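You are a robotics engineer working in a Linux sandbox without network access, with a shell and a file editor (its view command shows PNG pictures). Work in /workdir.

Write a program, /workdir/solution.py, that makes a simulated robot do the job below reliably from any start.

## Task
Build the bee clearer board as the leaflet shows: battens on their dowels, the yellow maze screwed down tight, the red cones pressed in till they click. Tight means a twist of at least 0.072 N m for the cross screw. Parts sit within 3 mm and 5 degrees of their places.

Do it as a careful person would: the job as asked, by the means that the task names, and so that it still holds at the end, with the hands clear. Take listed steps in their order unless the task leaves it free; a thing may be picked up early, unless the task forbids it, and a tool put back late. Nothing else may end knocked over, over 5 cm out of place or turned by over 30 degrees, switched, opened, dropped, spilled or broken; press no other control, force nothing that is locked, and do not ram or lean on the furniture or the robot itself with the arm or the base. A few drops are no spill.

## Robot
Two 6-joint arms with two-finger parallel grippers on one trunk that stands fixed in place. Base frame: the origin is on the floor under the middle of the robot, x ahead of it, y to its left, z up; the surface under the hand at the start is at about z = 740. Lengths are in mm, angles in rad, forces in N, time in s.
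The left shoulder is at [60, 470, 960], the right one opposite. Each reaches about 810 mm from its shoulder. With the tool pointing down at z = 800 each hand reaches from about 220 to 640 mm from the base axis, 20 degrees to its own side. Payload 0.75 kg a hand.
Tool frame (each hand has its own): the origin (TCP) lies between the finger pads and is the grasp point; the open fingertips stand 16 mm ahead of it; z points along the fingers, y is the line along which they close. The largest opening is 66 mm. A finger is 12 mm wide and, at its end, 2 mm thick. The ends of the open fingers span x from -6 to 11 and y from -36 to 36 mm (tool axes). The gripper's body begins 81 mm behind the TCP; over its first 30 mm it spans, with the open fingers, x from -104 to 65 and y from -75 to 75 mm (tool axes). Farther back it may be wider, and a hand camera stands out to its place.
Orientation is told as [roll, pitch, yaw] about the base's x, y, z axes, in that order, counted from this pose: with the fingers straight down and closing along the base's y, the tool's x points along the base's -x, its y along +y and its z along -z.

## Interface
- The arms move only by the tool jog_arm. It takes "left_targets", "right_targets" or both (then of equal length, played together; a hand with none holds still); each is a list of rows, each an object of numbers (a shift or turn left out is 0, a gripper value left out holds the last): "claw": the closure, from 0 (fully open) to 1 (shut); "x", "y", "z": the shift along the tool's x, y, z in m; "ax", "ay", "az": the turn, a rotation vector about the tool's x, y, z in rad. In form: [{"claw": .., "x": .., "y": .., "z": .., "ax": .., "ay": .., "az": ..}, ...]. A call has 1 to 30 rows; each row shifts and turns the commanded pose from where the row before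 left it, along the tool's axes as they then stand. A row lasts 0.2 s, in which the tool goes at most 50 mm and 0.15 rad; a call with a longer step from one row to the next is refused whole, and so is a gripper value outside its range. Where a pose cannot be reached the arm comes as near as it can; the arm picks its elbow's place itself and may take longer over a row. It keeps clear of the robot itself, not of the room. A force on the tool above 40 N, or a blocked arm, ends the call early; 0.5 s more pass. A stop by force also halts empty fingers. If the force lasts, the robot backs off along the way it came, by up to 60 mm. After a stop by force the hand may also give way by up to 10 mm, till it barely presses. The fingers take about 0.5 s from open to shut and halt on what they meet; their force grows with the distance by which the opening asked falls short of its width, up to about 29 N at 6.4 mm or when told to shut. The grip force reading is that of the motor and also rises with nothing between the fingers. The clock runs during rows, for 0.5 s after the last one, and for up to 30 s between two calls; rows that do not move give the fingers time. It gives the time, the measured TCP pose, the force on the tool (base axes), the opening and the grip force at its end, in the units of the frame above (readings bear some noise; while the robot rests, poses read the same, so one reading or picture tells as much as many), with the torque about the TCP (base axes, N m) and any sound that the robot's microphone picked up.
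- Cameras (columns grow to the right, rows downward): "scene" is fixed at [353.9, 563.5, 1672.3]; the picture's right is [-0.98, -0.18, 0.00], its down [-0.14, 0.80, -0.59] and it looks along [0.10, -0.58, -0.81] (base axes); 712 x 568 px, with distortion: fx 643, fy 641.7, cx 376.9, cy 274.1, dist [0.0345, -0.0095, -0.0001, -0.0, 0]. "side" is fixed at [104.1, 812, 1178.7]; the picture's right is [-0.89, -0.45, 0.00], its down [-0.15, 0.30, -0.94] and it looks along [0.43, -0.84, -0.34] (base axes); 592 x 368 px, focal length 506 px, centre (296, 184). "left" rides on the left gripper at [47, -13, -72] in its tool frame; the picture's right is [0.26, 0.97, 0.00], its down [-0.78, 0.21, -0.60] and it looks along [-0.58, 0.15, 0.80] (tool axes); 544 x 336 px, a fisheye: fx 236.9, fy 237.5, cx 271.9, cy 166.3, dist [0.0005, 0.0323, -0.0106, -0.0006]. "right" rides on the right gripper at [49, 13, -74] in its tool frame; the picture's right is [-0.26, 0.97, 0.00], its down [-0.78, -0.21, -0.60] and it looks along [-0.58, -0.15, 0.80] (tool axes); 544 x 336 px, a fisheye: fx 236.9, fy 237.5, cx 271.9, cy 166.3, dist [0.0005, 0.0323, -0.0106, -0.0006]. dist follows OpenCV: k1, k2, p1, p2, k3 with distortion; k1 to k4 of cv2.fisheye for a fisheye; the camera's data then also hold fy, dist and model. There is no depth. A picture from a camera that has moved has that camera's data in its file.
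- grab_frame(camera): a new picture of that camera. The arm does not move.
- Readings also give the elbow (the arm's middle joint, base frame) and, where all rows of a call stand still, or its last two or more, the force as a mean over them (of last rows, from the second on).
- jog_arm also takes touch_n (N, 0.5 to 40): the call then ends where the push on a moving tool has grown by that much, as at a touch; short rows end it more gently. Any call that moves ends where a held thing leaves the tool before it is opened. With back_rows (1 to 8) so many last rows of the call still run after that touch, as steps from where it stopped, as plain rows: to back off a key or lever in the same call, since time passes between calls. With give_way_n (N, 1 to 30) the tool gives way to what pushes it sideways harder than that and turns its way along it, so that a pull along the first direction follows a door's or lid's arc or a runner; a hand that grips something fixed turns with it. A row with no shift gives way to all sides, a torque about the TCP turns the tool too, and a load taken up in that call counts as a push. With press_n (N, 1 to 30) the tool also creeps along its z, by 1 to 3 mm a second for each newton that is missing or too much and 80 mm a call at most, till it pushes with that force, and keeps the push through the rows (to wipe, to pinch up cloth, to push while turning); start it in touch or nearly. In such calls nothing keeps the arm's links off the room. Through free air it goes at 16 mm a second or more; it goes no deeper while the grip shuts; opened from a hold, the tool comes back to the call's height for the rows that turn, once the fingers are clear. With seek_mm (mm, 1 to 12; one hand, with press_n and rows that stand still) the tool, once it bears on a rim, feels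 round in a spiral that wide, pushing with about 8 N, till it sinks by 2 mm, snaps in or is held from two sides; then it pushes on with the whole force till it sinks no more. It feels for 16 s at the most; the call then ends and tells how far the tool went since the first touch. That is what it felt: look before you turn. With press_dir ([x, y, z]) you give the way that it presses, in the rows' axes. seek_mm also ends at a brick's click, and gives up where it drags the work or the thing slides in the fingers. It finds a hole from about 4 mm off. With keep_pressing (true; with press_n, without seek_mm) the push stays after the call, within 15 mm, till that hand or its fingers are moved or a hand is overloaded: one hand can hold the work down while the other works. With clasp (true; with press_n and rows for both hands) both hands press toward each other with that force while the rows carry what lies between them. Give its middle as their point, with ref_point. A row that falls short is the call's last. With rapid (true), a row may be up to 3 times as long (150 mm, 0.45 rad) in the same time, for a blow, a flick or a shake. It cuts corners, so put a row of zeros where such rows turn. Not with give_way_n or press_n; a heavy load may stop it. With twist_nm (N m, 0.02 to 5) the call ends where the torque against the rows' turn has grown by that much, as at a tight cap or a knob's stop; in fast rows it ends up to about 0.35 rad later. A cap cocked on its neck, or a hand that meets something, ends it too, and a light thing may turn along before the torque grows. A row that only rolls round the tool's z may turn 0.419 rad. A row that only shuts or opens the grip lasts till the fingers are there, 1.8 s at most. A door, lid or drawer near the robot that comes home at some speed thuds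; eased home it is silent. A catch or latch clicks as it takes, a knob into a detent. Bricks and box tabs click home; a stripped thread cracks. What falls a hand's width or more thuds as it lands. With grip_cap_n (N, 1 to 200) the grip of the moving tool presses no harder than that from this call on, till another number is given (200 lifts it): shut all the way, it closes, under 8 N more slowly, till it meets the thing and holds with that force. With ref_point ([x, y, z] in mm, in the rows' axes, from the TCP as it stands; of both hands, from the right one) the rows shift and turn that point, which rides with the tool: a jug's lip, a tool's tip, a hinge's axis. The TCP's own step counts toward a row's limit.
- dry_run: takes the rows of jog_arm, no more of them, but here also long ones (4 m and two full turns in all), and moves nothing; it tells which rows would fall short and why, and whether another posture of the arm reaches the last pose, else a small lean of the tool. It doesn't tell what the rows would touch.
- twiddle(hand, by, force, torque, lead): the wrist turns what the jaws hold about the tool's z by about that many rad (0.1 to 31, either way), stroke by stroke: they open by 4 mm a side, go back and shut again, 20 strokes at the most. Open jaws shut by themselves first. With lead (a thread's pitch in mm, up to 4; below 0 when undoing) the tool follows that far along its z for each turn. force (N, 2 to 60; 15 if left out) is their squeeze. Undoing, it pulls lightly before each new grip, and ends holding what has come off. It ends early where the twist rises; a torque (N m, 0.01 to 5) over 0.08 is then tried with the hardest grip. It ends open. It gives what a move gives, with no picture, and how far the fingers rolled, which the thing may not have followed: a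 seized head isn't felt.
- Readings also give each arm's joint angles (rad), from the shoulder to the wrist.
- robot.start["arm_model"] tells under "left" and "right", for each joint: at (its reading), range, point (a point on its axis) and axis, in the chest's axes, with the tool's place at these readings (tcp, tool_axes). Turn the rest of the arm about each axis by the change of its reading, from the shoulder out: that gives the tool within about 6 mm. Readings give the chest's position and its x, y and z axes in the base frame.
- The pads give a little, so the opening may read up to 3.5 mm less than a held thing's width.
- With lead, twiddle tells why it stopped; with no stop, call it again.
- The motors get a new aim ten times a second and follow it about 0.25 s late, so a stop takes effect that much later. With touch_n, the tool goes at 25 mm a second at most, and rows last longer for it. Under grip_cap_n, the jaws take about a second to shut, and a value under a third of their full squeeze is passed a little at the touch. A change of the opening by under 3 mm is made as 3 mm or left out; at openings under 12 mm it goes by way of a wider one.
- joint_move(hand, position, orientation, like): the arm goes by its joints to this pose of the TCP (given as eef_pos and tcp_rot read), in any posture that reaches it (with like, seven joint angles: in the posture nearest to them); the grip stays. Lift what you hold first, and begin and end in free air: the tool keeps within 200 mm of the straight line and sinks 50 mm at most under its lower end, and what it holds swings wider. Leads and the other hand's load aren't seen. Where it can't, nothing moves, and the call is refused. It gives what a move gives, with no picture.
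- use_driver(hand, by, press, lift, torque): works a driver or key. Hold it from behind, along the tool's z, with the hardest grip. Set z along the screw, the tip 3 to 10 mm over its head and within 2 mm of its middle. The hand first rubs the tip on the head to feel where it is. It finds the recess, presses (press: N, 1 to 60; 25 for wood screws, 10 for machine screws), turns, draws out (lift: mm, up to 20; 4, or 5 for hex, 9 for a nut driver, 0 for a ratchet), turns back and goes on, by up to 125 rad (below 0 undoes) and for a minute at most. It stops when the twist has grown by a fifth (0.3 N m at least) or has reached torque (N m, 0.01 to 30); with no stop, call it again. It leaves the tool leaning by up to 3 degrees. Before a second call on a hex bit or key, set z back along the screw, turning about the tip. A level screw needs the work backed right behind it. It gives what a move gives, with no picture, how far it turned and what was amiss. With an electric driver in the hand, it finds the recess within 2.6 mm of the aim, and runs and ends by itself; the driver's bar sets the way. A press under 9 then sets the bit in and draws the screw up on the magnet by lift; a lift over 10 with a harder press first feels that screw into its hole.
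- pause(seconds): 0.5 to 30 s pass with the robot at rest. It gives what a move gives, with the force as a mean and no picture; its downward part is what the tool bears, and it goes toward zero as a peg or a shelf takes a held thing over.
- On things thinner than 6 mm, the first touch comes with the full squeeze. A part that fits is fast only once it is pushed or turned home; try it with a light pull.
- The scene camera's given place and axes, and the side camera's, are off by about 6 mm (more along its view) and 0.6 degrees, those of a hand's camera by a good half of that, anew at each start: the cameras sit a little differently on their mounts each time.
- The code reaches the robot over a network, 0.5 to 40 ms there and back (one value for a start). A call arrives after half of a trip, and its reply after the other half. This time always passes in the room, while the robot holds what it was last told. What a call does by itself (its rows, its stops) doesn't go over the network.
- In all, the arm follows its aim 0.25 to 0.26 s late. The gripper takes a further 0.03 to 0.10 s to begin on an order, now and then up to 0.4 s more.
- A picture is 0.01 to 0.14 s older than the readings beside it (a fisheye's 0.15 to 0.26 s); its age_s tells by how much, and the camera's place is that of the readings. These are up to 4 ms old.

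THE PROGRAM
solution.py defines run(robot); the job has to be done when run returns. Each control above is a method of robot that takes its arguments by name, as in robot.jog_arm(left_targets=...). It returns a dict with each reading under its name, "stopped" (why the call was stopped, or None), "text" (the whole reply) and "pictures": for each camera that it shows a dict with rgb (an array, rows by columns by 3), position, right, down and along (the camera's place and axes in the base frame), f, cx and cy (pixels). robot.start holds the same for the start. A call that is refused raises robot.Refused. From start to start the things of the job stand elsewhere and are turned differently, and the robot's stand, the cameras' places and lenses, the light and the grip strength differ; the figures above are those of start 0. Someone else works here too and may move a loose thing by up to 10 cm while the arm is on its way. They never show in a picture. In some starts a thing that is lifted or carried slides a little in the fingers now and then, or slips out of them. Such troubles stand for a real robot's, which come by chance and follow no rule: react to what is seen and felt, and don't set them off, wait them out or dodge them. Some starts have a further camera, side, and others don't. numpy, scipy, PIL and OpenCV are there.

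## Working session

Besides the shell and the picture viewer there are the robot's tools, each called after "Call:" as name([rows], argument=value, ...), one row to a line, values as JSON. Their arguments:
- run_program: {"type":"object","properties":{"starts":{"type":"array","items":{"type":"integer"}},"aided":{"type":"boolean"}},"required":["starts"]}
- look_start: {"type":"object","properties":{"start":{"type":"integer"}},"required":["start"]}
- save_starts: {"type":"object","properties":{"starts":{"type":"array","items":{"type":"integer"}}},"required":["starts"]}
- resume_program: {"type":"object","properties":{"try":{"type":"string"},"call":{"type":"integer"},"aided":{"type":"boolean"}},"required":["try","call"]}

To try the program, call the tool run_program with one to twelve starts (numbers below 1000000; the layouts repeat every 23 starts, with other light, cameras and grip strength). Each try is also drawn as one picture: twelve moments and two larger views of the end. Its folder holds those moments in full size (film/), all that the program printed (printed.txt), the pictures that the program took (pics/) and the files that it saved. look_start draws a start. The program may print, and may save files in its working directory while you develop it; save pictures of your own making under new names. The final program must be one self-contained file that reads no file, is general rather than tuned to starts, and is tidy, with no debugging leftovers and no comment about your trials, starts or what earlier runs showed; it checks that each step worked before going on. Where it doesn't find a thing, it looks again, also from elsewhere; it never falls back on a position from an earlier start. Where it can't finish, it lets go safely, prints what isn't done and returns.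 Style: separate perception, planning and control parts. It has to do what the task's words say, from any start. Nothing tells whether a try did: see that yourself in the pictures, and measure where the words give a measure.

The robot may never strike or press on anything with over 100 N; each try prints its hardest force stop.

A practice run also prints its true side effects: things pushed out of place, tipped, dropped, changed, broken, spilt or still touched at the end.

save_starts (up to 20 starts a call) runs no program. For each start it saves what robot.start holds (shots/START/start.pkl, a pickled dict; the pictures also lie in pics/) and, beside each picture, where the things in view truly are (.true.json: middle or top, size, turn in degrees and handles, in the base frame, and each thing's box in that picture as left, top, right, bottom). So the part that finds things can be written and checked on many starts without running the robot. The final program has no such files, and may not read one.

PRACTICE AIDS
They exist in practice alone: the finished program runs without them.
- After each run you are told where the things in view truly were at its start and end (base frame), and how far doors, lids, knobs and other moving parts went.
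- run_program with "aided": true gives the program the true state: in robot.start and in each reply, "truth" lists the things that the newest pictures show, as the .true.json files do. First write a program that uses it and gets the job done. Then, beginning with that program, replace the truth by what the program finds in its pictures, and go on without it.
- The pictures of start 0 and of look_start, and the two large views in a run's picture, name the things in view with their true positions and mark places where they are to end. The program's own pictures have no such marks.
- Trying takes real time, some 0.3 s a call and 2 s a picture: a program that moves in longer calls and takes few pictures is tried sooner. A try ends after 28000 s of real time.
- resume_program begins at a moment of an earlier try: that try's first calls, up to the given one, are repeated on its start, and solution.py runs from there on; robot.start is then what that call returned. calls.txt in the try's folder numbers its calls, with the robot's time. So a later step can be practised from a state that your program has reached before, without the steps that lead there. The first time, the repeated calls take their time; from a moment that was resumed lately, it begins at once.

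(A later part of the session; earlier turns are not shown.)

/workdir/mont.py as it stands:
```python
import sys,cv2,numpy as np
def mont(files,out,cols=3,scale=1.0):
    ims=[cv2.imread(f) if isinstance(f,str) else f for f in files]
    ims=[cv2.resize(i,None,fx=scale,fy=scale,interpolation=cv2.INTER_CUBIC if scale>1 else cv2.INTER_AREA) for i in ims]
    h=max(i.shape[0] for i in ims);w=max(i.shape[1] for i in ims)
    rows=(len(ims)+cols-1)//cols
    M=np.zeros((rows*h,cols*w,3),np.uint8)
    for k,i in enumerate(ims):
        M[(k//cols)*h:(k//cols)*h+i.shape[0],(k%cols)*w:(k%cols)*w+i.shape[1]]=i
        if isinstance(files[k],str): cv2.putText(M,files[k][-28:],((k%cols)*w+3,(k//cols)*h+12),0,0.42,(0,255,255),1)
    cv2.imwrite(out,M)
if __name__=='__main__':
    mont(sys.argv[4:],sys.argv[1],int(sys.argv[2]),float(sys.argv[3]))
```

View /workdir/v/a.png

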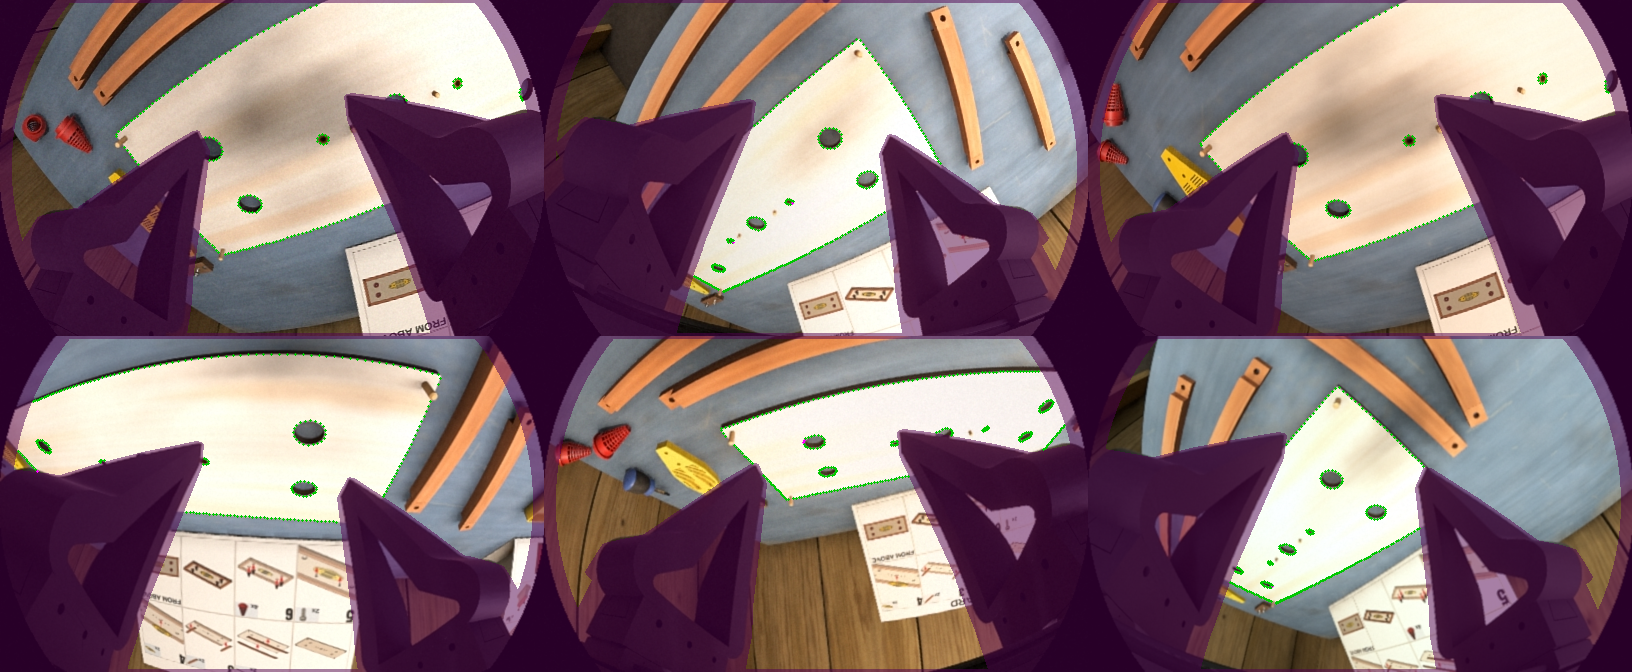

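```bash
cd /workdir && ls -R src dev | head -80 && cat src/00_head.py src/10_geometry.py
```

```text
dev:
__pycache__
cal0.pkl
cal1.pkl
cal_004_start0.pkl
cal_004_start25.pkl
cal_004_start9.pkl
lib.py
simple.py
t1.py
t10.py
t11.py
t12.py
t13.py
t14.py
t2.py
t3.py
t4.py
t5.py
t6.py
t7.py
t8.py
t9.py
track0.py
util.py

dev/__pycache__:
lib.cpython-313.pyc
simple.cpython-313.pyc

src:
00_head.py
10_geometry.py
20_shapes.py
30_fit.py
35_calib.py
"""Builds the bee clearer board with two soft arms and their hand cameras.

The leaflet's order is kept: long battens, short battens, maze, screws, cones.
The file has these parts: geometry and the parts' shapes, perception (fitting the shapes to
pictures), planning (reach, grips, free room), control (moving the arms) and the job itself.
Lengths are in mm and angles in rad.
"""
import itertools

import cv2
import numpy as np
from scipy import ndimage
from scipy.spatial.transform import Rotation


# ======================================================================================
# Geometry
# ======================================================================================

EX, EY, EZ = np.eye(3)
DOWN = np.diag([-1.0, 1.0, -1.0])          # the tool's axes with the fingers straight down
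HANDS = ("left", "right")
deg = np.radians


def rot(vector):
    return cv2.Rodrigues(np.asarray(vector, float))[0]


def rotvec(matrix):
    return Rotation.from_matrix(matrix).as_rotvec()


def rot_y(angle):
    c, s = np.cos(angle), np.sin(angle)
    return np.array([[c, 0, s], [0, 1, 0], [-s, 0, c]])


def rot_z(angle):
    c, s = np.cos(angle), np.sin(angle)
    return np.array([[c, -s, 0], [s, c, 0], [0, 0, 1]])


def pose(position=(0, 0, 0), axes=None):
    """A 4 x 4 pose from a position and a rotation matrix."""
    result = np.eye(4)
    result[:3, 3] = position
    if axes is not None:
        result[:3, :3] = axes
    return result


def flat_pose(x, y, z, yaw):
    return pose((x, y, z), rot_z(yaw))


def inverse(frame):
    return pose(-frame[:3, :3].T @ frame[:3, 3], frame[:3, :3].T)


def apply(frame, points):
    return np.asarray(points, float) @ frame[:3, :3].T + frame[:3, 3]


def shifted(frame, shift):
    return pose(frame[:3, 3] + shift, frame[:3, :3])


def nudged(frame, twist):
    """The frame shifted by twist[:3] and turned about its origin by twist[3:] (outer axes)."""
    return pose(frame[:3, 3] + twist[:3], rot(twist[3:]) @ frame[:3, :3])


def twist_between(start, end):
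    return np.r_[end[:3, 3] - start[:3, 3], rotvec(end[:3, :3] @ start[:3, :3].T)]


def yaw_of(frame):
    return np.arctan2(frame[1, 0], frame[0, 0])


def wrap(angle, period=2 * np.pi):
    return (angle + period / 2) % period - period / 2


def norm(vectors):
    return np.linalg.norm(vectors, axis=-1)


def unit(vectors):
    return vectors / np.maximum(norm(vectors), 1e-9)[..., None]


def tool_axes(yaw, lean=0.0):
    """Fingers down, their tips swung by lean away from the camera's side, then turned by yaw."""
    return rot_z(yaw) @ rot_y(-lean) @ DOWN


class Kinematics:
    """One arm's chain: waist, shoulder, elbow and a three-joint wrist."""

    UPPER, FORE, HAND = np.array([60.0, 0.0, 300.0]), 300.0, 199.7
    TURNING = [0, 1, 3, 4, 5, 6]

    def __init__(self, model, chest):
        self.shoulder = np.array(model["point"][1]) + chest
        mirror = np.sign(model["axis"][0][2])
        self.signs = np.array([mirror, 1, 1, mirror, 1, mirror])
        ranges = np.sort(np.array(model["range"])[self.TURNING] * self.signs[:, None], axis=1)
        self.low, self.high = ranges.T

    def joints(self, reading):
        return np.array(reading)[self.TURNING] * self.signs

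    def chain(self, q):
        """The tool's pose, and a point on each joint's axis with that axis."""
        waist = rot_z(q[0])
        elbow = self.shoulder + waist @ rot_y(q[1]) @ self.UPPER
        fore = waist @ rot_y(q[1] + q[2])
        wrist = elbow + self.FORE * fore[:, 2]
        rolled = fore @ rot_z(q[3])
        axes = rolled @ rot_y(q[4]) @ rot_z(q[5])
        points = np.array([self.shoulder, self.shoulder, elbow, wrist, wrist, wrist])
        directions = np.array([EZ, waist[:, 1], waist[:, 1], fore[:, 2], rolled[:, 1], axes[:, 2]])
        return pose(wrist + self.HAND * axes[:, 2], axes), points, directions

    def forward(self, q):
        return self.chain(q)[0]

    def jacobian(self, q):
        tool, points, directions = self.chain(q)
        return np.hstack([np.cross(directions, tool[:3, 3] - points), directions]).T

    def stretch(self, tool):
        """How far the wrist is from the shoulder at this tool pose."""
        return norm(tool[:3, 3] - self.HAND * tool[:3, 2] - self.shoulder)

    def solve(self, tool, near=None, margin=0.06):
        """Joint angles for a tool pose (the posture nearest to near), or None."""
        wrist = tool[:3, 3] - self.HAND * tool[:3, 2] - self.shoulder
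        upper, span = norm(self.UPPER), norm(wrist)
        cos_bend = (span ** 2 - upper ** 2 - self.FORE ** 2) / (2 * upper * self.FORE)
        if abs(cos_bend) > 0.995:
            return None
        bend, kink = np.arccos(cos_bend), np.arctan2(self.UPPER[0], self.UPPER[2])
        lift = (np.arctan2(norm(wrist[:2]), wrist[2]) - kink
                - np.arctan2(self.FORE * np.sin(bend), upper + self.FORE * cos_bend))
        arm = [np.arctan2(wrist[1], wrist[0]), lift, bend + kink]
        rest = (rot_z(arm[0]) @ rot_y(arm[1] + arm[2])).T @ tool[:3, :3]
        near = np.array([0, 0, 0, 0, 1.0, 0]) if near is None else near
        options = []
        for side in (1, -1):
            roll = np.arctan2(side * rest[1, 2], side * rest[0, 2])
            pitch = side * np.arccos(np.clip(rest[2, 2], -1, 1))
            last = (rot_z(roll) @ rot_y(pitch)).T @ rest
            q = np.array(arm + [roll, pitch, np.arctan2(last[1, 0], last[0, 0])])
            if np.all(q > self.low + margin) and np.all(q < self.high - margin):
                options.append(q)
        return min(options, key=lambda q: np.abs(q - near)[3:5].sum(), default=None)


class Lens:
    """Maps between a camera's own axes and its pixels."""

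    def __init__(self, picture):
        self.focal = np.array([picture["f"], picture.get("fy", picture["f"])], float)
        self.centre = np.array([picture["cx"], picture["cy"]], float)
        self.dist = np.array(picture.get("dist", np.zeros(5)), float)
        self.fisheye = picture.get("model") == "fisheye"
        self.size = np.array(picture["rgb"].shape[1::-1])

    def _fisheye_radius(self, angle):
        k, a2 = self.dist, angle * angle
        return angle * (1 + a2 * (k[0] + a2 * (k[1] + a2 * (k[2] + a2 * k[3]))))

    def _distort(self, xy):
        k, (x, y) = self.dist, np.moveaxis(xy, -1, 0)
        r2 = np.minimum(x * x + y * y, 1.5)
        radial = 1 + r2 * (k[0] + r2 * (k[1] + r2 * k[4]))
        return np.stack([x * radial + 2 * k[2] * x * y + k[3] * (r2 + 2 * x * x),
                         y * radial + k[2] * (r2 + 2 * y * y) + 2 * k[3] * x * y], -1)

    def project(self, points):
        if self.fisheye:
            off_axis = np.maximum(norm(points[..., :2]), 1e-9)
            angle = np.minimum(np.arctan2(off_axis, points[..., 2]), 1.5)
            xy = points[..., :2] * (self._fisheye_radius(angle) / off_axis)[..., None]
        else:
            xy = self._distort(points[..., :2] / np.maximum(points[..., 2:], 1.0))
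        return xy * self.focal + self.centre

    def rays(self, pixels):
        target = (np.asarray(pixels, float) - self.centre) / self.focal
        if self.fisheye:
            radius = angle = norm(target)
            for _ in range(8):
                angle = angle + radius - self._fisheye_radius(angle)
            return np.concatenate([unit(target) * np.sin(angle)[..., None],
                                   np.cos(angle)[..., None]], -1)
        xy = target
        for _ in range(8):
            xy = xy + target - self._distort(xy)
        return unit(np.concatenate([xy, np.ones_like(xy[..., :1])], -1))


def told_camera_pose(picture):
    axes = np.array([picture["right"], picture["down"], picture["along"]], float).T
    u, _, vt = np.linalg.svd(axes)
    return pose(picture["position"], u @ vt)


def told_tool_pose(reply, hand):
    turn = Rotation.from_euler("xyz", reply[hand + "_tcp_rot"]).as_matrix()
    return pose(reply[hand + "_eef_pos"], turn @ DOWN)
```

```bash
cd /workdir && cat src/20_shapes.py src/30_fit.py
```

```text
# ======================================================================================
# The parts' shapes
# ======================================================================================
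# A shape gives its edges as rows of (point, tangent, outward direction, tone) in its own axes.
# A tone weighs red, green and blue so that the part is higher than what lies outside the edge.

TABLE = 740.0
PALE = np.array([0.35, 0.25, 0.4])
DARK = -PALE
ORANGE = np.array([0.9, 0.0, -0.9])
YELLOW = np.array([0.5, 0.5, -0.9])
RED = np.array([0.9, -0.9, 0.0])


def line(start, end, outward, tone, step=4.0):
    start, end = np.array(start, float), np.array(end, float)
    count = max(int(norm(end - start) / step), 2)
    edges = np.empty((count, 4, 3))
    edges[:, 0] = start + (np.arange(count)[:, None] + 0.5) / count * (end - start)
    edges[:, 1:] = unit(end - start), outward, tone
    return edges


def ring(centre, radius, side, tone, count=20):
    """A level circle: side is 1 round a disc and -1 round a hole."""
    angles = np.arange(count) * 2 * np.pi / count
    radial = np.stack([np.cos(angles), np.sin(angles), 0 * angles], 1)
    return np.stack([centre + radius * radial, np.cross(EZ, radial), side * radial,
                     np.tile(tone, (count, 1))], 1)


def outline(corners, height, tone, step=4.0):
    """The sides of a level polygon whose corners run anticlockwise."""
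    corners = np.array([(x, y, height) for x, y in corners], float)
    return np.concatenate([line(a, b, np.cross(unit(b - a), EZ), tone, step)
                           for a, b in zip(corners, np.roll(corners, -1, axis=0))])


def rectangle(half_length, half_width):
    return [(half_length, -half_width), (half_length, half_width),
            (-half_length, half_width), (-half_length, -half_width)]


def moved_edges(frame, edges):
    result = edges.copy()
    result[:, :3] = edges[:, :3] @ frame[:3, :3].T
    result[:, 0] += frame[:3, 3]
    return result


def turned_silhouette(sections, eye, tone, step=2.0, foot=(0, 0, 0)):
    """The silhouette of a turned body, made of sections (z0, radius0, z1, radius1)."""
    eye = eye - foot
    towards, distance = unit(eye * [1, 1, 0]), max(norm(eye[:2]), 1e-6)
    pieces = []
    for z0, r0, z1, r1 in sections:
        slope = (r1 - r0) / (z1 - z0)
        grazing = (r0 + slope * (eye[2] - z0)) / distance
        for side in (1, -1) if abs(grazing) < 1 else ():
            radial = rot_z(side * np.arccos(grazing)) @ towards
            pieces.append(line(r0 * radial + z0 * EZ, r1 * radial + z1 * EZ,
                               radial - slope * EZ, tone, step))
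        for z, radius in ((z0, r0), (z1, r1)):
            rim = ring(z * EZ, radius, 1, tone, int(max(12, 2 * np.pi * radius / step)))
            rim[:, 2] = np.cross(rim[:, 1], unit(rim[:, 0] - eye))
            centre = (z0 + z1) / 2 * EZ
            rim[:, 2] *= np.sign(np.sum(rim[:, 2] * (rim[:, 0] - centre), 1))[:, None]
            pieces.append(rim)
    edges = np.concatenate(pieces)
    sight = edges[:, 0] + 0.4 * unit(edges[:, 2]) - eye
    clear = np.ones(len(edges), bool)
    for z0, r0, z1, r1 in sections:
        slope, rise = (r1 - r0) / (z1 - z0), np.where(np.abs(sight[:, 2]) < 1e-6, 1e-6, sight[:, 2])
        first, last = np.sort([(z0 - eye[2]) / rise, (z1 - eye[2]) / rise], axis=0)
        first, last = np.clip(first, 0.3, 1.7), np.clip(last, 0.3, 1.7)
        along = eye + np.linspace(first, last, 60)[..., None] * sight
        inside = norm(along[..., :2]) < r0 + slope * (along[..., 2] - z0)
        clear &= ~(inside.any(0) & (last > first))
    return moved_edges(pose(foot), edges[clear])


class Board:
    """Origin in the middle of the top face, x along the length."""

    name = "board"
    HALF, THICK = np.array([260.0, 105.0]), 9.0
    DOWEL, DOWEL_HEIGHT = np.array([250.0, 95.0]), 17.0
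    PEG, PEG_HEIGHT, INSERT = 42.0, 8.0, 70.0
    CONE_HOLES = [(x, y) for x in (170.0, -170.0) for y in (38.0, -38.0)]

    def __init__(self):
        self.dowels = [np.array([sx * self.DOWEL[0], sy * self.DOWEL[1], 0])
                       for sx in (1, -1) for sy in (1, -1)]
        self.pegs = [side * self.PEG * EX for side in (1, -1)]
        self.flat = np.concatenate(
            [outline(rectangle(*self.HALF), 0, PALE, 5), ring(np.zeros(3), 14.0, -1, PALE)]
            + [ring(np.array([x, y, 0]), 13.0, -1, PALE) for x, y in self.CONE_HOLES]
            + [ring(side * self.INSERT * EX, 5.0, 1, -EZ, 10) for side in (1, -1)])
        self.blocks = np.array(
            [[(*-self.HALF, -self.THICK), (*self.HALF, 0)]]
            + [[at - (3, 3, 0), at + (3, 3, self.DOWEL_HEIGHT)] for at in self.dowels]
            + [[at - (2.5, 2.5, 0), at + (2.5, 2.5, self.PEG_HEIGHT)] for at in self.pegs])

    def edges(self, eye):
        return self.flat


class Batten:
    """Origin in the middle of the underside, x along the length; each end is halved."""

    WIDTH, HEIGHT, LAP, HOLE = 20.0, 18.0, 20.4, 3.5

    def __init__(self, name, length, laps_below):
        self.name, self.half, self.pitch = name, length / 2, length / 2 - 10
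        shoulder, w, h = self.half - self.LAP, self.WIDTH / 2, self.HEIGHT
        lap_bottom, lap_top = (0, h / 2) if laps_below else (h / 2, h)
        self.holes = np.array([(side * self.pitch, 0, lap_bottom) for side in (1, -1)])
        self.blocks = np.array([[(-shoulder, -w, 0), (shoulder, w, h)],
                                [(shoulder, -w, lap_bottom), (self.half, w, lap_top)],
                                [(-self.half, -w, lap_bottom), (-shoulder, w, lap_top)]])
        end = [line((self.half, -w + 1, lap_top), (self.half, w - 1, lap_top), EX, ORANGE, 2),
               ring(np.array([self.pitch, 0, lap_top]), self.HOLE, -1, ORANGE, 14)]
        for side in (1, -1):
            end += [line((shoulder, side * w, lap_top), (self.half, side * w, lap_top),
                         side * EY, ORANGE, 2.5),
                    line((0, side * w, h), (shoulder, side * w, h), side * EY, ORANGE, 4)]
        end = np.concatenate(end)
        self.top = np.concatenate([end, moved_edges(pose(axes=rot_z(np.pi)), end)])

    def edges(self, eye):
        return self.top


class Maze:
    """Origin in the middle of the underside, x along the length."""

    name = "maze"
    HEIGHT = 10.0
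    CORNERS = [(82, -10), (82, 10), (20, 28), (-20, 28), (-82, 10), (-82, -10), (-20, -28), (20, -28)]

    def __init__(self):
        self.holes = np.array([side * Board.PEG * EX for side in (1, -1)])
        rings = [ring(np.array([side * x, 0, self.HEIGHT]), radius, -1, YELLOW, 12)
                 for side in (1, -1) for x, radius in ((Board.PEG, 2.8), (Board.INSERT, 2.6))]
        self.top = np.concatenate([outline(self.CORNERS, self.HEIGHT, YELLOW, 3)] + rings)
        self.blocks = np.array([[(-x, -y, 0), (x, y, self.HEIGHT)]
                                for x, y in ((82, 13), (68, 18), (50, 23), (30, 28))], float)

    def edges(self, eye):
        return self.top


class Cone:
    """Origin in the middle of the flange's underside, z towards the tip."""

    name = "cone"
    COLLAR, FLANGE, BAND, TIP = 8.0, 2.0, 12.0, 44.0
    SECTIONS = [(-COLLAR, 12.8, 0, 12.8), (0, 18.0, FLANGE, 18.0), (FLANGE, 14.5, BAND, 14.0),
                (BAND, 13.5, TIP, 4.5)]

    def __init__(self):
        self.blocks = np.array([[(-r, -r, low), (r, r, high)] for low, high, r in (
            (-self.COLLAR, 0, 12), (0, self.FLANGE, 17), (self.FLANGE, 20, 13), (20, 32, 10),
            (32, self.TIP, 6.5))], float)

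    def edges(self, eye):
        return turned_silhouette(self.SECTIONS, eye, RED)


class Fingers:
    """The two fingers in the tool's axes; a finger's y counts from its pad."""

    TIP, PAD_MIDDLE, WIDEST = 16.0, 2.7, 66.0
    LINES = [((8.68, 3.03, 14), (18.42, 23.3, -34), (1, 0.5, 0.3), 1.8),
             ((-3.26, 0.53, 11), (-23.31, 5.99, -45), (-1, -0.3, 0.3), 2.0),
             ((2, 0, 16), (7.5, 0, 16), (0, -0.3, 1), 0.7)]
    # Convex pieces, each between two rectangles (z, least x, most x, least y, most y).
    PIECES = [((16, -2.5, 8.4, 0, 2.4), (-38, -21, 19.3, 4, 25)),
              ((-38, -21, 20, 4, 25), (-48, -25, 27, 5, 27)),
              ((-48, -25, 27, 5, 27), (-58, -25, 27, 5, 26)),
              ((-58, -25, 24, 5, 26), (-80, -25, 23, 5, 25))]
    blocks = np.zeros((0, 2, 3))

    def __init__(self, opening):
        self.opening = opening

    def _on_both(self, points):
        points = np.asarray(points, float) + (0, self.opening / 2, 0)
        return [points, points * (1, -1, 1)]

    def edges(self, eye):
        return np.concatenate([
            line(*ends, np.multiply(outward, (1, side, 1)), DARK, step)
            for start, end, outward, step in self.LINES
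            for ends, side in zip(self._on_both([start, end]), (1, -1))])

    def hulls(self, layers=5):
        """Points that span each convex piece of each finger."""
        return [hull for low, high in self.PIECES for hull in self._on_both(
            [(x, y, z) for z, x0, x1, y0, y1 in np.linspace(low, high, layers)
             for x in np.linspace(x0, x1, 3) for y in (y0, y1)])]


BOARD, MAZE, CONE = Board(), Maze(), Cone()
LONG = Batten("long batten", 520.0, laps_below=True)
SHORT = Batten("short batten", 210.0, laps_below=False)


class Part:
    """A thing of the job and where it is thought to be."""

    def __init__(self, shape, frame):
        self.shape, self.frame = shape, frame
        self.seat = None                    # its pose on the board, once it is fitted there


# ======================================================================================
# Perception: fitting shapes to pictures
# ======================================================================================

def spread(across, height, tilt, turn):
    """The covariance of a twist, from its standard deviations."""
    return np.diag(np.square([across, across, height, tilt, tilt, turn]))


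def carried(origin, point):
    """The matrix that retells a twist about origin as a twist about point."""
    matrix = np.eye(6)
    matrix[:3, 3:] = np.cross(np.eye(3), point - origin).T
    return matrix


def blocked(eye, points, frame, blocks, margin):
    """Which points are hidden from the eye by blocks (in the axes of frame) grown by margin."""
    if len(blocks) == 0:
        return np.zeros(len(points), bool)
    local = inverse(frame)
    eye, points = apply(local, eye), apply(local, points)
    sight = points - eye
    sight[np.abs(sight) < 1e-9] = 1e-9
    low = (blocks[:, None, 0] - margin - eye) / sight
    high = (blocks[:, None, 1] + margin - eye) / sight
    enter, leave = np.minimum(low, high).max(-1), np.maximum(low, high).min(-1)
    return ((enter < leave) & (enter < 1) & (leave > 0)).any(0)


class View:
    """A picture with its lens, its camera's pose and the pixels that show the room."""

    IMAGE_CIRCLE = 1.1

    def __init__(self, picture, camera):
        self.rgb = picture["rgb"].astype(np.float32)
        self.lens, self.camera = Lens(picture), camera
        self.usable = np.zeros(self.rgb.shape[:2], np.uint8)
        self.usable[3:-3, 3:-3] = 1
        if self.lens.fisheye:
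            rows, columns = np.indices(self.usable.shape)
            radius = np.hypot(columns - self.lens.centre[0], rows - self.lens.centre[1])
            self.usable[radius > self.IMAGE_CIRCLE * self.lens.focal[0]] = 0

    @property
    def eye(self):
        return self.camera[:3, 3]

    def project(self, points):
        return self.lens.project((points - self.eye) @ self.camera[:3, :3])

    def sees(self, points):
        pixels = np.rint(self.project(points)).astype(int)
        columns, rows = np.moveaxis(np.clip(pixels, 0, self.lens.size - 1), -1, 0)
        return (self.usable[rows, columns] > 0) & ((points - self.eye) @ self.camera[:3, 2] > 5)

    def sample(self, pixels):
        pixels = pixels.astype(np.float32)
        return cv2.remap(self.rgb, pixels[..., 0], pixels[..., 1], cv2.INTER_LINEAR,
                         borderMode=cv2.BORDER_REPLICATE)

    def hide_fingers(self, tool, opening):
        for hull in Fingers(opening).hulls():
            pixels = cv2.convexHull(np.rint(self.project(apply(tool, hull))).astype(np.int32))
            cv2.fillConvexPoly(self.usable, pixels, 0)
            cv2.polylines(self.usable, [pixels], True, 0, 4)


class Fit:
    """A shape's pose in one view, its covariance, and how much of the shape was found."""

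    def __init__(self, frame, covariance, found, expected):
        self.frame, self.covariance, self.found = frame, covariance, found
        self.support = found / max(expected, 1)

    def good(self, support=0.65, found=30):
        return self.support >= support and self.found >= found


class EdgeSearch:
    """The tone's drops across each visible edge of a shape, within a reach in pixels."""

    LEAST_DROP, EDGE_NOISE = 9.0, 0.55

    def __init__(self, view, shape, frame, others):
        edges = moved_edges(frame, shape.edges(apply(inverse(frame), view.eye)))
        points = edges[:, 0]
        keep = view.sees(points) & ~blocked(view.eye, points, frame, shape.blocks, -0.3)
        for other in others:
            keep[keep] = ~blocked(view.eye, points[keep] + 0.3 * EZ, other.frame,
                                  other.shape.blocks, 0.6)
        edges, points = edges[keep], points[keep]
        pixels = view.project(points)
        along = view.project(points + edges[:, 1]) - pixels
        normals = unit(along)[:, ::-1] * (1, -1)
        outward = np.sum(normals * (view.project(points + 0.3 * edges[:, 2]) - pixels), 1)
        normals *= np.sign(outward)[:, None]
        gradient = np.stack([np.sum(normals * (view.project(points + 0.1 * axis) - pixels), 1) / 0.1
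                             for axis in np.eye(3)], 1)
        self.view, self.pixels, self.normals, self.tones = view, pixels, normals, edges[:, 3]
        self.jacobian = np.hstack([gradient, np.cross(points - frame[:3, 3], gradient)])
        # Samples that crowd into the same pixels must not count as independent.
        self.worth = np.clip(norm(along) * 1.2, 0.15, 1.0)

    def uncertainty(self, covariance):
        """How far, in pixels, most edges may lie from where they are expected."""
        variances = np.sum(self.jacobian @ covariance * self.jacobian, 1)
        return np.sqrt(np.percentile(variances, 85))

    def scan(self, reach):
        steps = np.arange(-reach - 1, reach + 1.01, 0.5)
        across = self.pixels[:, None] + steps[:, None] * self.normals[:, None]
        sideways = self.normals[:, None, ::-1] * (1, -1)
        colours = sum(self.view.sample(across + side * sideways) for side in (-0.8, 0, 0.8)) / 3
        tone = np.einsum("nsc,nc->ns", colours, self.tones)
        self.drops = np.maximum(tone[:, :-4] + tone[:, 1:-3] - tone[:, 3:-1] - tone[:, 4:], 0) / 2
        self.steps = steps[2:-2]

    def best_guess(self, mean, covariance, blur, rng):
        """The twist that lays most edges on drops, by drawing and narrowing."""
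        scores = ndimage.gaussian_filter1d(np.tanh(self.drops / 40), 2 * blur, axis=1)
        scores *= self.worth[:, None]
        scores[:, [0, -1]] = 0
        rows = np.arange(0, len(scores), 1 + len(scores) // 150)
        floor = 1e-4 * covariance
        for _ in range(4):
            twists = rng.multivariate_normal(mean, covariance, 700, check_valid="ignore")
            index = np.rint((twists @ self.jacobian[rows].T - self.steps[0]) * 2).astype(int)
            total = scores[rows, np.clip(index, 0, len(self.steps) - 1)].sum(1)
            best = twists[np.argsort(-total)[:25]]
            mean, covariance = best.mean(0), 1.3 * np.cov(best.T) + floor
        return mean

    def match(self, twist, slack):
        """For each edge the offset of the likeliest drop, and its weight."""
        drops, expected = self.drops, self.jacobian @ twist
        peaks = (drops >= np.roll(drops, 1, 1)) & (drops >= np.roll(drops, -1, 1))
        nearness = np.exp(-0.125 * ((self.steps - expected[:, None]) / slack) ** 2)
        index = np.clip((drops * peaks * nearness).argmax(1), 1, len(self.steps) - 2)
        before, peak, after = (drops[np.arange(len(index)), index + k] for k in (-1, 0, 1))
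        bend = np.minimum(before - 2 * peak + after, -1e-6)
        offsets = self.steps[index] + 0.5 * np.clip(0.5 * (before - after) / bend, -1, 1)
        weights = (peak > self.LEAST_DROP) / (1 + ((offsets - expected) / slack) ** 2) ** 2
        return offsets, weights * self.worth


def fit_shape(view, shape, start, prior, others=(), seed=0):
    """Moves a shape from its start pose, within the prior covariance, onto the view's edges."""
    rng, information = np.random.default_rng(seed), np.linalg.inv(prior)
    frame, doubt, reach, rounds_at_finest = start, prior, None, 0
    while rounds_at_finest < 2:
        search = EdgeSearch(view, shape, frame, others)
        if len(search.pixels) < 6:
            return Fit(start, prior, 0, 0)
        reach = min(2.5 * search.uncertainty(prior), 40) if reach is None else reach / 2.2
        reach = max(np.ceil(reach), 3)
        rounds_at_finest += reach == 3
        search.scan(reach)
        so_far, twist = twist_between(start, frame), np.zeros(6)
        if reach > 4:
            twist = search.best_guess(twist, doubt, reach / 8, rng)
        for slack in (reach / 6 + 0.5, reach / 12 + 0.6, 0.8, 0.8):
            offsets, weights = search.match(twist, slack)
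            weighted = search.jacobian.T * weights / search.EDGE_NOISE ** 2
            covariance = np.linalg.inv(information + weighted @ search.jacobian)
            twist = covariance @ (weighted @ offsets - information @ so_far)
        frame, doubt = nudged(frame, twist), doubt / 5 + covariance
    offsets, weights = search.match(twist, 1.0)
    on_edge = weights > 0.25 * search.worth
    fit = Fit(frame, covariance, search.worth[on_edge].sum(), search.worth.sum())
    fit.search, fit.on_edge, fit.offsets = search, on_edge, offsets - search.jacobian @ twist  # DEV
    return fit


def best_fit(view, shape, starts, prior, others=()):
    """The best of the fits from several start poses."""
    fits = []
    for seed, start in enumerate(starts):
        fits.append(fit_shape(view, shape, start, prior, others, seed))
        if fits[-1].good(0.9):
            break
    return max(fits, key=lambda fit: fit.support ** 2 * np.sqrt(fit.found))
```

```bash
cd /workdir && cat src/35_calib.py dev/lib.py dev/simple.py dev/t14.py
```

```text
# ======================================================================================
# Perception: where the hands truly are
# ======================================================================================

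def find_camera_mount(picture, told_tool, opening):
    """The hand camera's pose in the tool's axes, from the fingers' outline."""
    told = inverse(told_tool) @ told_camera_pose(picture)
    view = View(picture, told)
    view.rgb = 255 * (view.rgb / 255) ** 0.8
    lever = carried(view.eye, np.zeros(3))
    prior = lever @ spread(3.5, 4.5, 0.005, 0.005) @ lever.T
    fit = best_fit(view, Fingers(opening), [pose()] * 6, prior)
    return inverse(fit.frame) @ told, fit


class ArmModel:
    """The true tool pose from the joint readings, with the errors that calibration finds."""

    MIDDLE = np.array([0, 0.5, 1.3, 0, 1.2, 0])
    # Joint offsets, joint gains, base shift and tilt, link lengths, flange shift and turn.
    DEVIATIONS = np.array([0.025, 0.025, 0.025, 0.045, 0.045, 0.03] + [0.008] * 6 + [4, 4, 5, 0.008, 0.008]
                          + [1.5, 1.5] + [0.7, 0.7, 1.0, 0.003, 0.003, 0.003])

    def __init__(self, kinematics):
        self.kinematics, self.mount = kinematics, None
        self.errors = np.zeros(len(self.DEVIATIONS))

    def tool(self, q):
        e, shoulder = self.errors, self.kinematics.shoulder
        tool, points, _ = self.kinematics.chain(q + e[:6] + e[6:12] * (q - self.MIDDLE))
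        tool[:3, 3] += e[17:19] @ unit(np.diff(points[1:4], axis=0))
        base = pose(shoulder + e[12:15], rot([e[15], e[16], 0])) @ pose(-shoulder)
        return base @ tool @ pose(e[19:22], rot(e[22:25]))

    def sensitivity(self, q):
        """How the tool's twist depends on the errors."""
        tool, points, _ = self.kinematics.chain(q + self.errors[:6])
        jacobian = self.kinematics.jacobian(q + self.errors[:6])
        lengths = np.vstack([unit(np.diff(points[1:4], axis=0)).T, np.zeros((3, 2))])
        return np.hstack([jacobian, jacobian * (q - self.MIDDLE),
                          carried(self.kinematics.shoulder, tool[:3, 3])[:, :5], lengths,
                          np.kron(np.eye(2), tool[:3, :3])])

    def joints_for(self, tool, near):
        """The readings at which the tool truly has this pose, or None."""
        q = self.kinematics.solve(tool, near)
        if q is None:
            return None
        q = q - self.errors[:6]
        scale = np.array([1, 1, 1, 200, 200, 200])
        for _ in range(6):
            miss = twist_between(self.tool(q), tool) * scale
            if norm(miss) < 0.03:
                break
            jacobian = self.kinematics.jacobian(q + self.errors[:6]) * scale[:, None]
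            q = q + np.linalg.solve(jacobian.T @ jacobian + 4 * np.eye(6), jacobian.T @ miss)
        within = np.all(q > self.kinematics.low + 0.03) and np.all(q < self.kinematics.high - 0.03)
        return q if within and norm(miss) < 2 else None


class Calibration:
    """A Kalman filter over both arms' errors and the board's place, fed by views of the board."""

    UNEXPLAINED = spread(0.35, 0.45, 0.002, 0.0015)
    PLANAR = np.eye(6)[:, [0, 1, 5]]

    def __init__(self, models, board):
        self.models, self.board = models, board
        deviations = np.r_[ArmModel.DEVIATIONS, ArmModel.DEVIATIONS, 0, 0, 0]
        self.covariance = np.diag(deviations ** 2)

    def _errors_of(self, hand):
        size = len(ArmModel.DEVIATIONS)
        return slice(HANDS.index(hand) * size, (HANDS.index(hand) + 1) * size)

    def board_may_have_moved(self, distance, turn):
        self.covariance[-3:, -3:] += np.diag(np.square([distance, distance, turn]))

    def _effect(self, hand, q, point):
        """How a thing at this point seems to move with the state, and what no state explains."""
        lever = carried(self.models[hand].tool(q)[:3, 3], point)
        effect = np.zeros((6, len(self.covariance)))
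        effect[:, self._errors_of(hand)] = -lever @ self.models[hand].sensitivity(q)
        return effect, lever @ self.UNEXPLAINED @ lever.T

    def doubt(self, hand, q, point):
        """The covariance that the hand's own uncertainty adds to a thing seen at this point."""
        effect, unexplained = self._effect(hand, q, point)
        return effect @ self.covariance @ effect.T + unexplained

    def see_board(self, hand, q, view, shape, others):
        """Fits the board, learns from it and corrects the view's camera. Returns the fit."""
        effect, unexplained = self._effect(hand, q, self.board.frame[:3, 3])
        effect[:, -3:] = self.PLANAR
        expected = effect @ self.covariance @ effect.T
        prior = 1.01 * expected + unexplained
        fit = best_fit(view, shape, [self.board.frame] * 3, prior, others)
        if not fit.good():
            return fit
        gain = self.covariance @ effect.T @ np.linalg.inv(prior)
        change = gain @ twist_between(self.board.frame, fit.frame)
        self.covariance -= gain @ (prior - fit.covariance) @ gain.T
        for name, model in self.models.items():
            model.errors += change[self._errors_of(name)]
        self.board.frame = nudged(self.board.frame, self.PLANAR @ change[-3:])
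        view.camera = self.board.frame @ inverse(fit.frame) @ view.camera
        return fit


import glob,sys,pickle,time,os
sys.path.insert(0,'/workdir');sys.path.insert(0,'/workdir/dev')
for _f in sorted(glob.glob('/workdir/src/*.py')): exec(compile(open(_f).read(),_f,'exec'),globals())
np.set_printoptions(precision=2,suppress=True,linewidth=170)
from mont import mont
class Rec:
    """records all calls to log.pkl (appended)"""
    def __init__(s,robot):
        s.r=robot;s.start=robot.start;s.Refused=robot.Refused;s.f=open('log.pkl','wb');s.n=0
        pickle.dump(('start',{},robot.start),s.f)
    def __getattr__(s,name):
        def f(**k):
            s.n+=1
            r=getattr(s.r,name)(**k);pickle.dump((name,k,r),s.f);s.f.flush();return r
        return f
    def note(s,name,**k): pickle.dump(('note:'+name,k,None),s.f);s.f.flush()
def readlog(d):
    out=[];f=open(glob.glob(f'/workdir/runs/{d}*/log.pkl')[0],'rb')
    while True:
        try: out.append(pickle.load(f))
        except EOFError: return out
def start(s): return pickle.load(open(f'/workdir/shots/{s}/start.pkl','rb'))
def draw(view,fits=(),scale=1):
    im=np.clip(view.rgb,0,255).astype(np.uint8)[:,:,::-1].copy();im[view.usable==0]=im[view.usable==0]//2+(40,0,40)
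    im=cv2.resize(im,None,fx=scale,fy=scale,interpolation=cv2.INTER_CUBIC)
    for f in fits:
        if not hasattr(f,'search'): continue
        for u,ok in zip(f.search.pixels,f.on_edge): cv2.circle(im,tuple(np.rint((u+0.5)*scale-0.5).astype(int)),1,(0,200,0) if ok else (255,0,255),-1)
    return im
def logpics(run):
    L=readlog(run);out=[];last=None
    for n,k,r in L:
        if r is not None and r.get('time_s') is not None: last=r
        if n=='grab_frame': out.append((k['camera'],r['pictures'][k['camera']],last))
    return L[0][2],out
from lib import *
class Simple:
    def __init__(s,robot,h):
        s.r=robot;s.h=h;st=robot.start;s.kin=Kinematics(st['arm_model'][h],np.array(st['chest position']))
        s.cmd=told_tool_pose(st,h);s.q=s.kin.joints(st[h+'_joint angles'])
    def rows(s,poses,**k):
        rows=[]
        for P in poses:
            d=inverse(s.cmd)@P;t=d[:3,3]/1000;a=rotvec(d[:3,:3]);s.cmd=P
            rows.append(dict(x=t[0],y=t[1],z=t[2],ax=a[0],ay=a[1],az=a[2],**k))
        return rows
    def send(s,rows,**k):
        for i in range(0,len(rows),30): r=s.r.jog_arm(**{s.h+'_targets':rows[i:i+30]},**k)
        s.last=r;return r
    def go(s,P,hold=1,**k):
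        d=twist_between(s.cmd,P);n=int(max(norm(d[:3])/40,norm(d[3:])/0.13))+1;c=s.cmd
        return s.send(s.rows([nudged(c,d*(i+1)/n) for i in range(n)]+[P]*hold,**k))
    def goq(s,q,hold=1,**k):
        q0=s.kin.solve(s.cmd,s.q,0);n=1
        while True:
            Ps=[s.kin.forward(q0+(q-q0)*i/n) for i in range(n+1)]
            D=np.array([twist_between(a,b) for a,b in zip(Ps,Ps[1:])])
            if norm(D[:,:3]).max()<45 and norm(D[:,3:]).max()<0.14: break
            n+=1
        s.q=q
        return s.send(s.rows(Ps[1:]+[Ps[-1]]*hold,**k))
from lib import *
def calibrated(run,verbose=False,n=99):
    st,ps=logpics(run);b=[t for t in st['truth'] if t['name']=='clearer board'][0]
    board=Part(BOARD,flat_pose(b['centre'][0]+8,b['centre'][1]-8,749,deg(b['yaw']+181)))
    K={h:Kinematics(st['arm_model'][h],np.array(st['chest position'])) for h in HANDS};M={h:ArmModel(K[h]) for h in HANDS}
    cal=Calibration(M,board);cal.board_may_have_moved(15,0.02);views=[]
    for h in HANDS: M[h].mount,f=find_camera_mount(st['pictures'][h],told_tool_pose(st,h),66)
    cnt={h:0 for h in HANDS}
    for h,p,r in ps:
        if h=='scene': continue
        cnt[h]+=1
        if cnt[h]>n: continue
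        q=K[h].solve(told_tool_pose(r,h),K[h].joints(r[h+'_joint angles']),0);tool=M[h].tool(q)
        v=View(p,tool@M[h].mount);v.hide_fingers(tool,r[h+'_gripper_width']);c0=v.camera
        f=cal.see_board(h,q,v,BOARD,[]);v.fit=f;v.h=h;views.append(v)
        if verbose and (cnt[h]<5 or cnt[h]%8==0 or not f.good(0.85)): print(h,cnt[h],'%.2f %d'%(f.support,f.found),twist_between(tool,v.camera@inverse(M[h].mount))*[1,1,1,1e3,1e3,1e3])
    if verbose: print(board.frame[:3,3],np.degrees(yaw_of(board.frame))-180,b['centre'],b['yaw'])
    return st,cal,views
if __name__=='__main__':
    ims=[]
    for run in('004_start0','004_start9','004_start25'):
        t=time.time();st,cal,views=calibrated(run,run[-1]=='5');print(time.time()-t,cal.board.frame[:3,3])
        ims+=[draw(v,[v.fit]) for v in views[::40]]
        pickle.dump((st,cal,views),open(f'dev/cal_{run}.pkl','wb'))
    mont(ims,'v/a.png',3,1)
```

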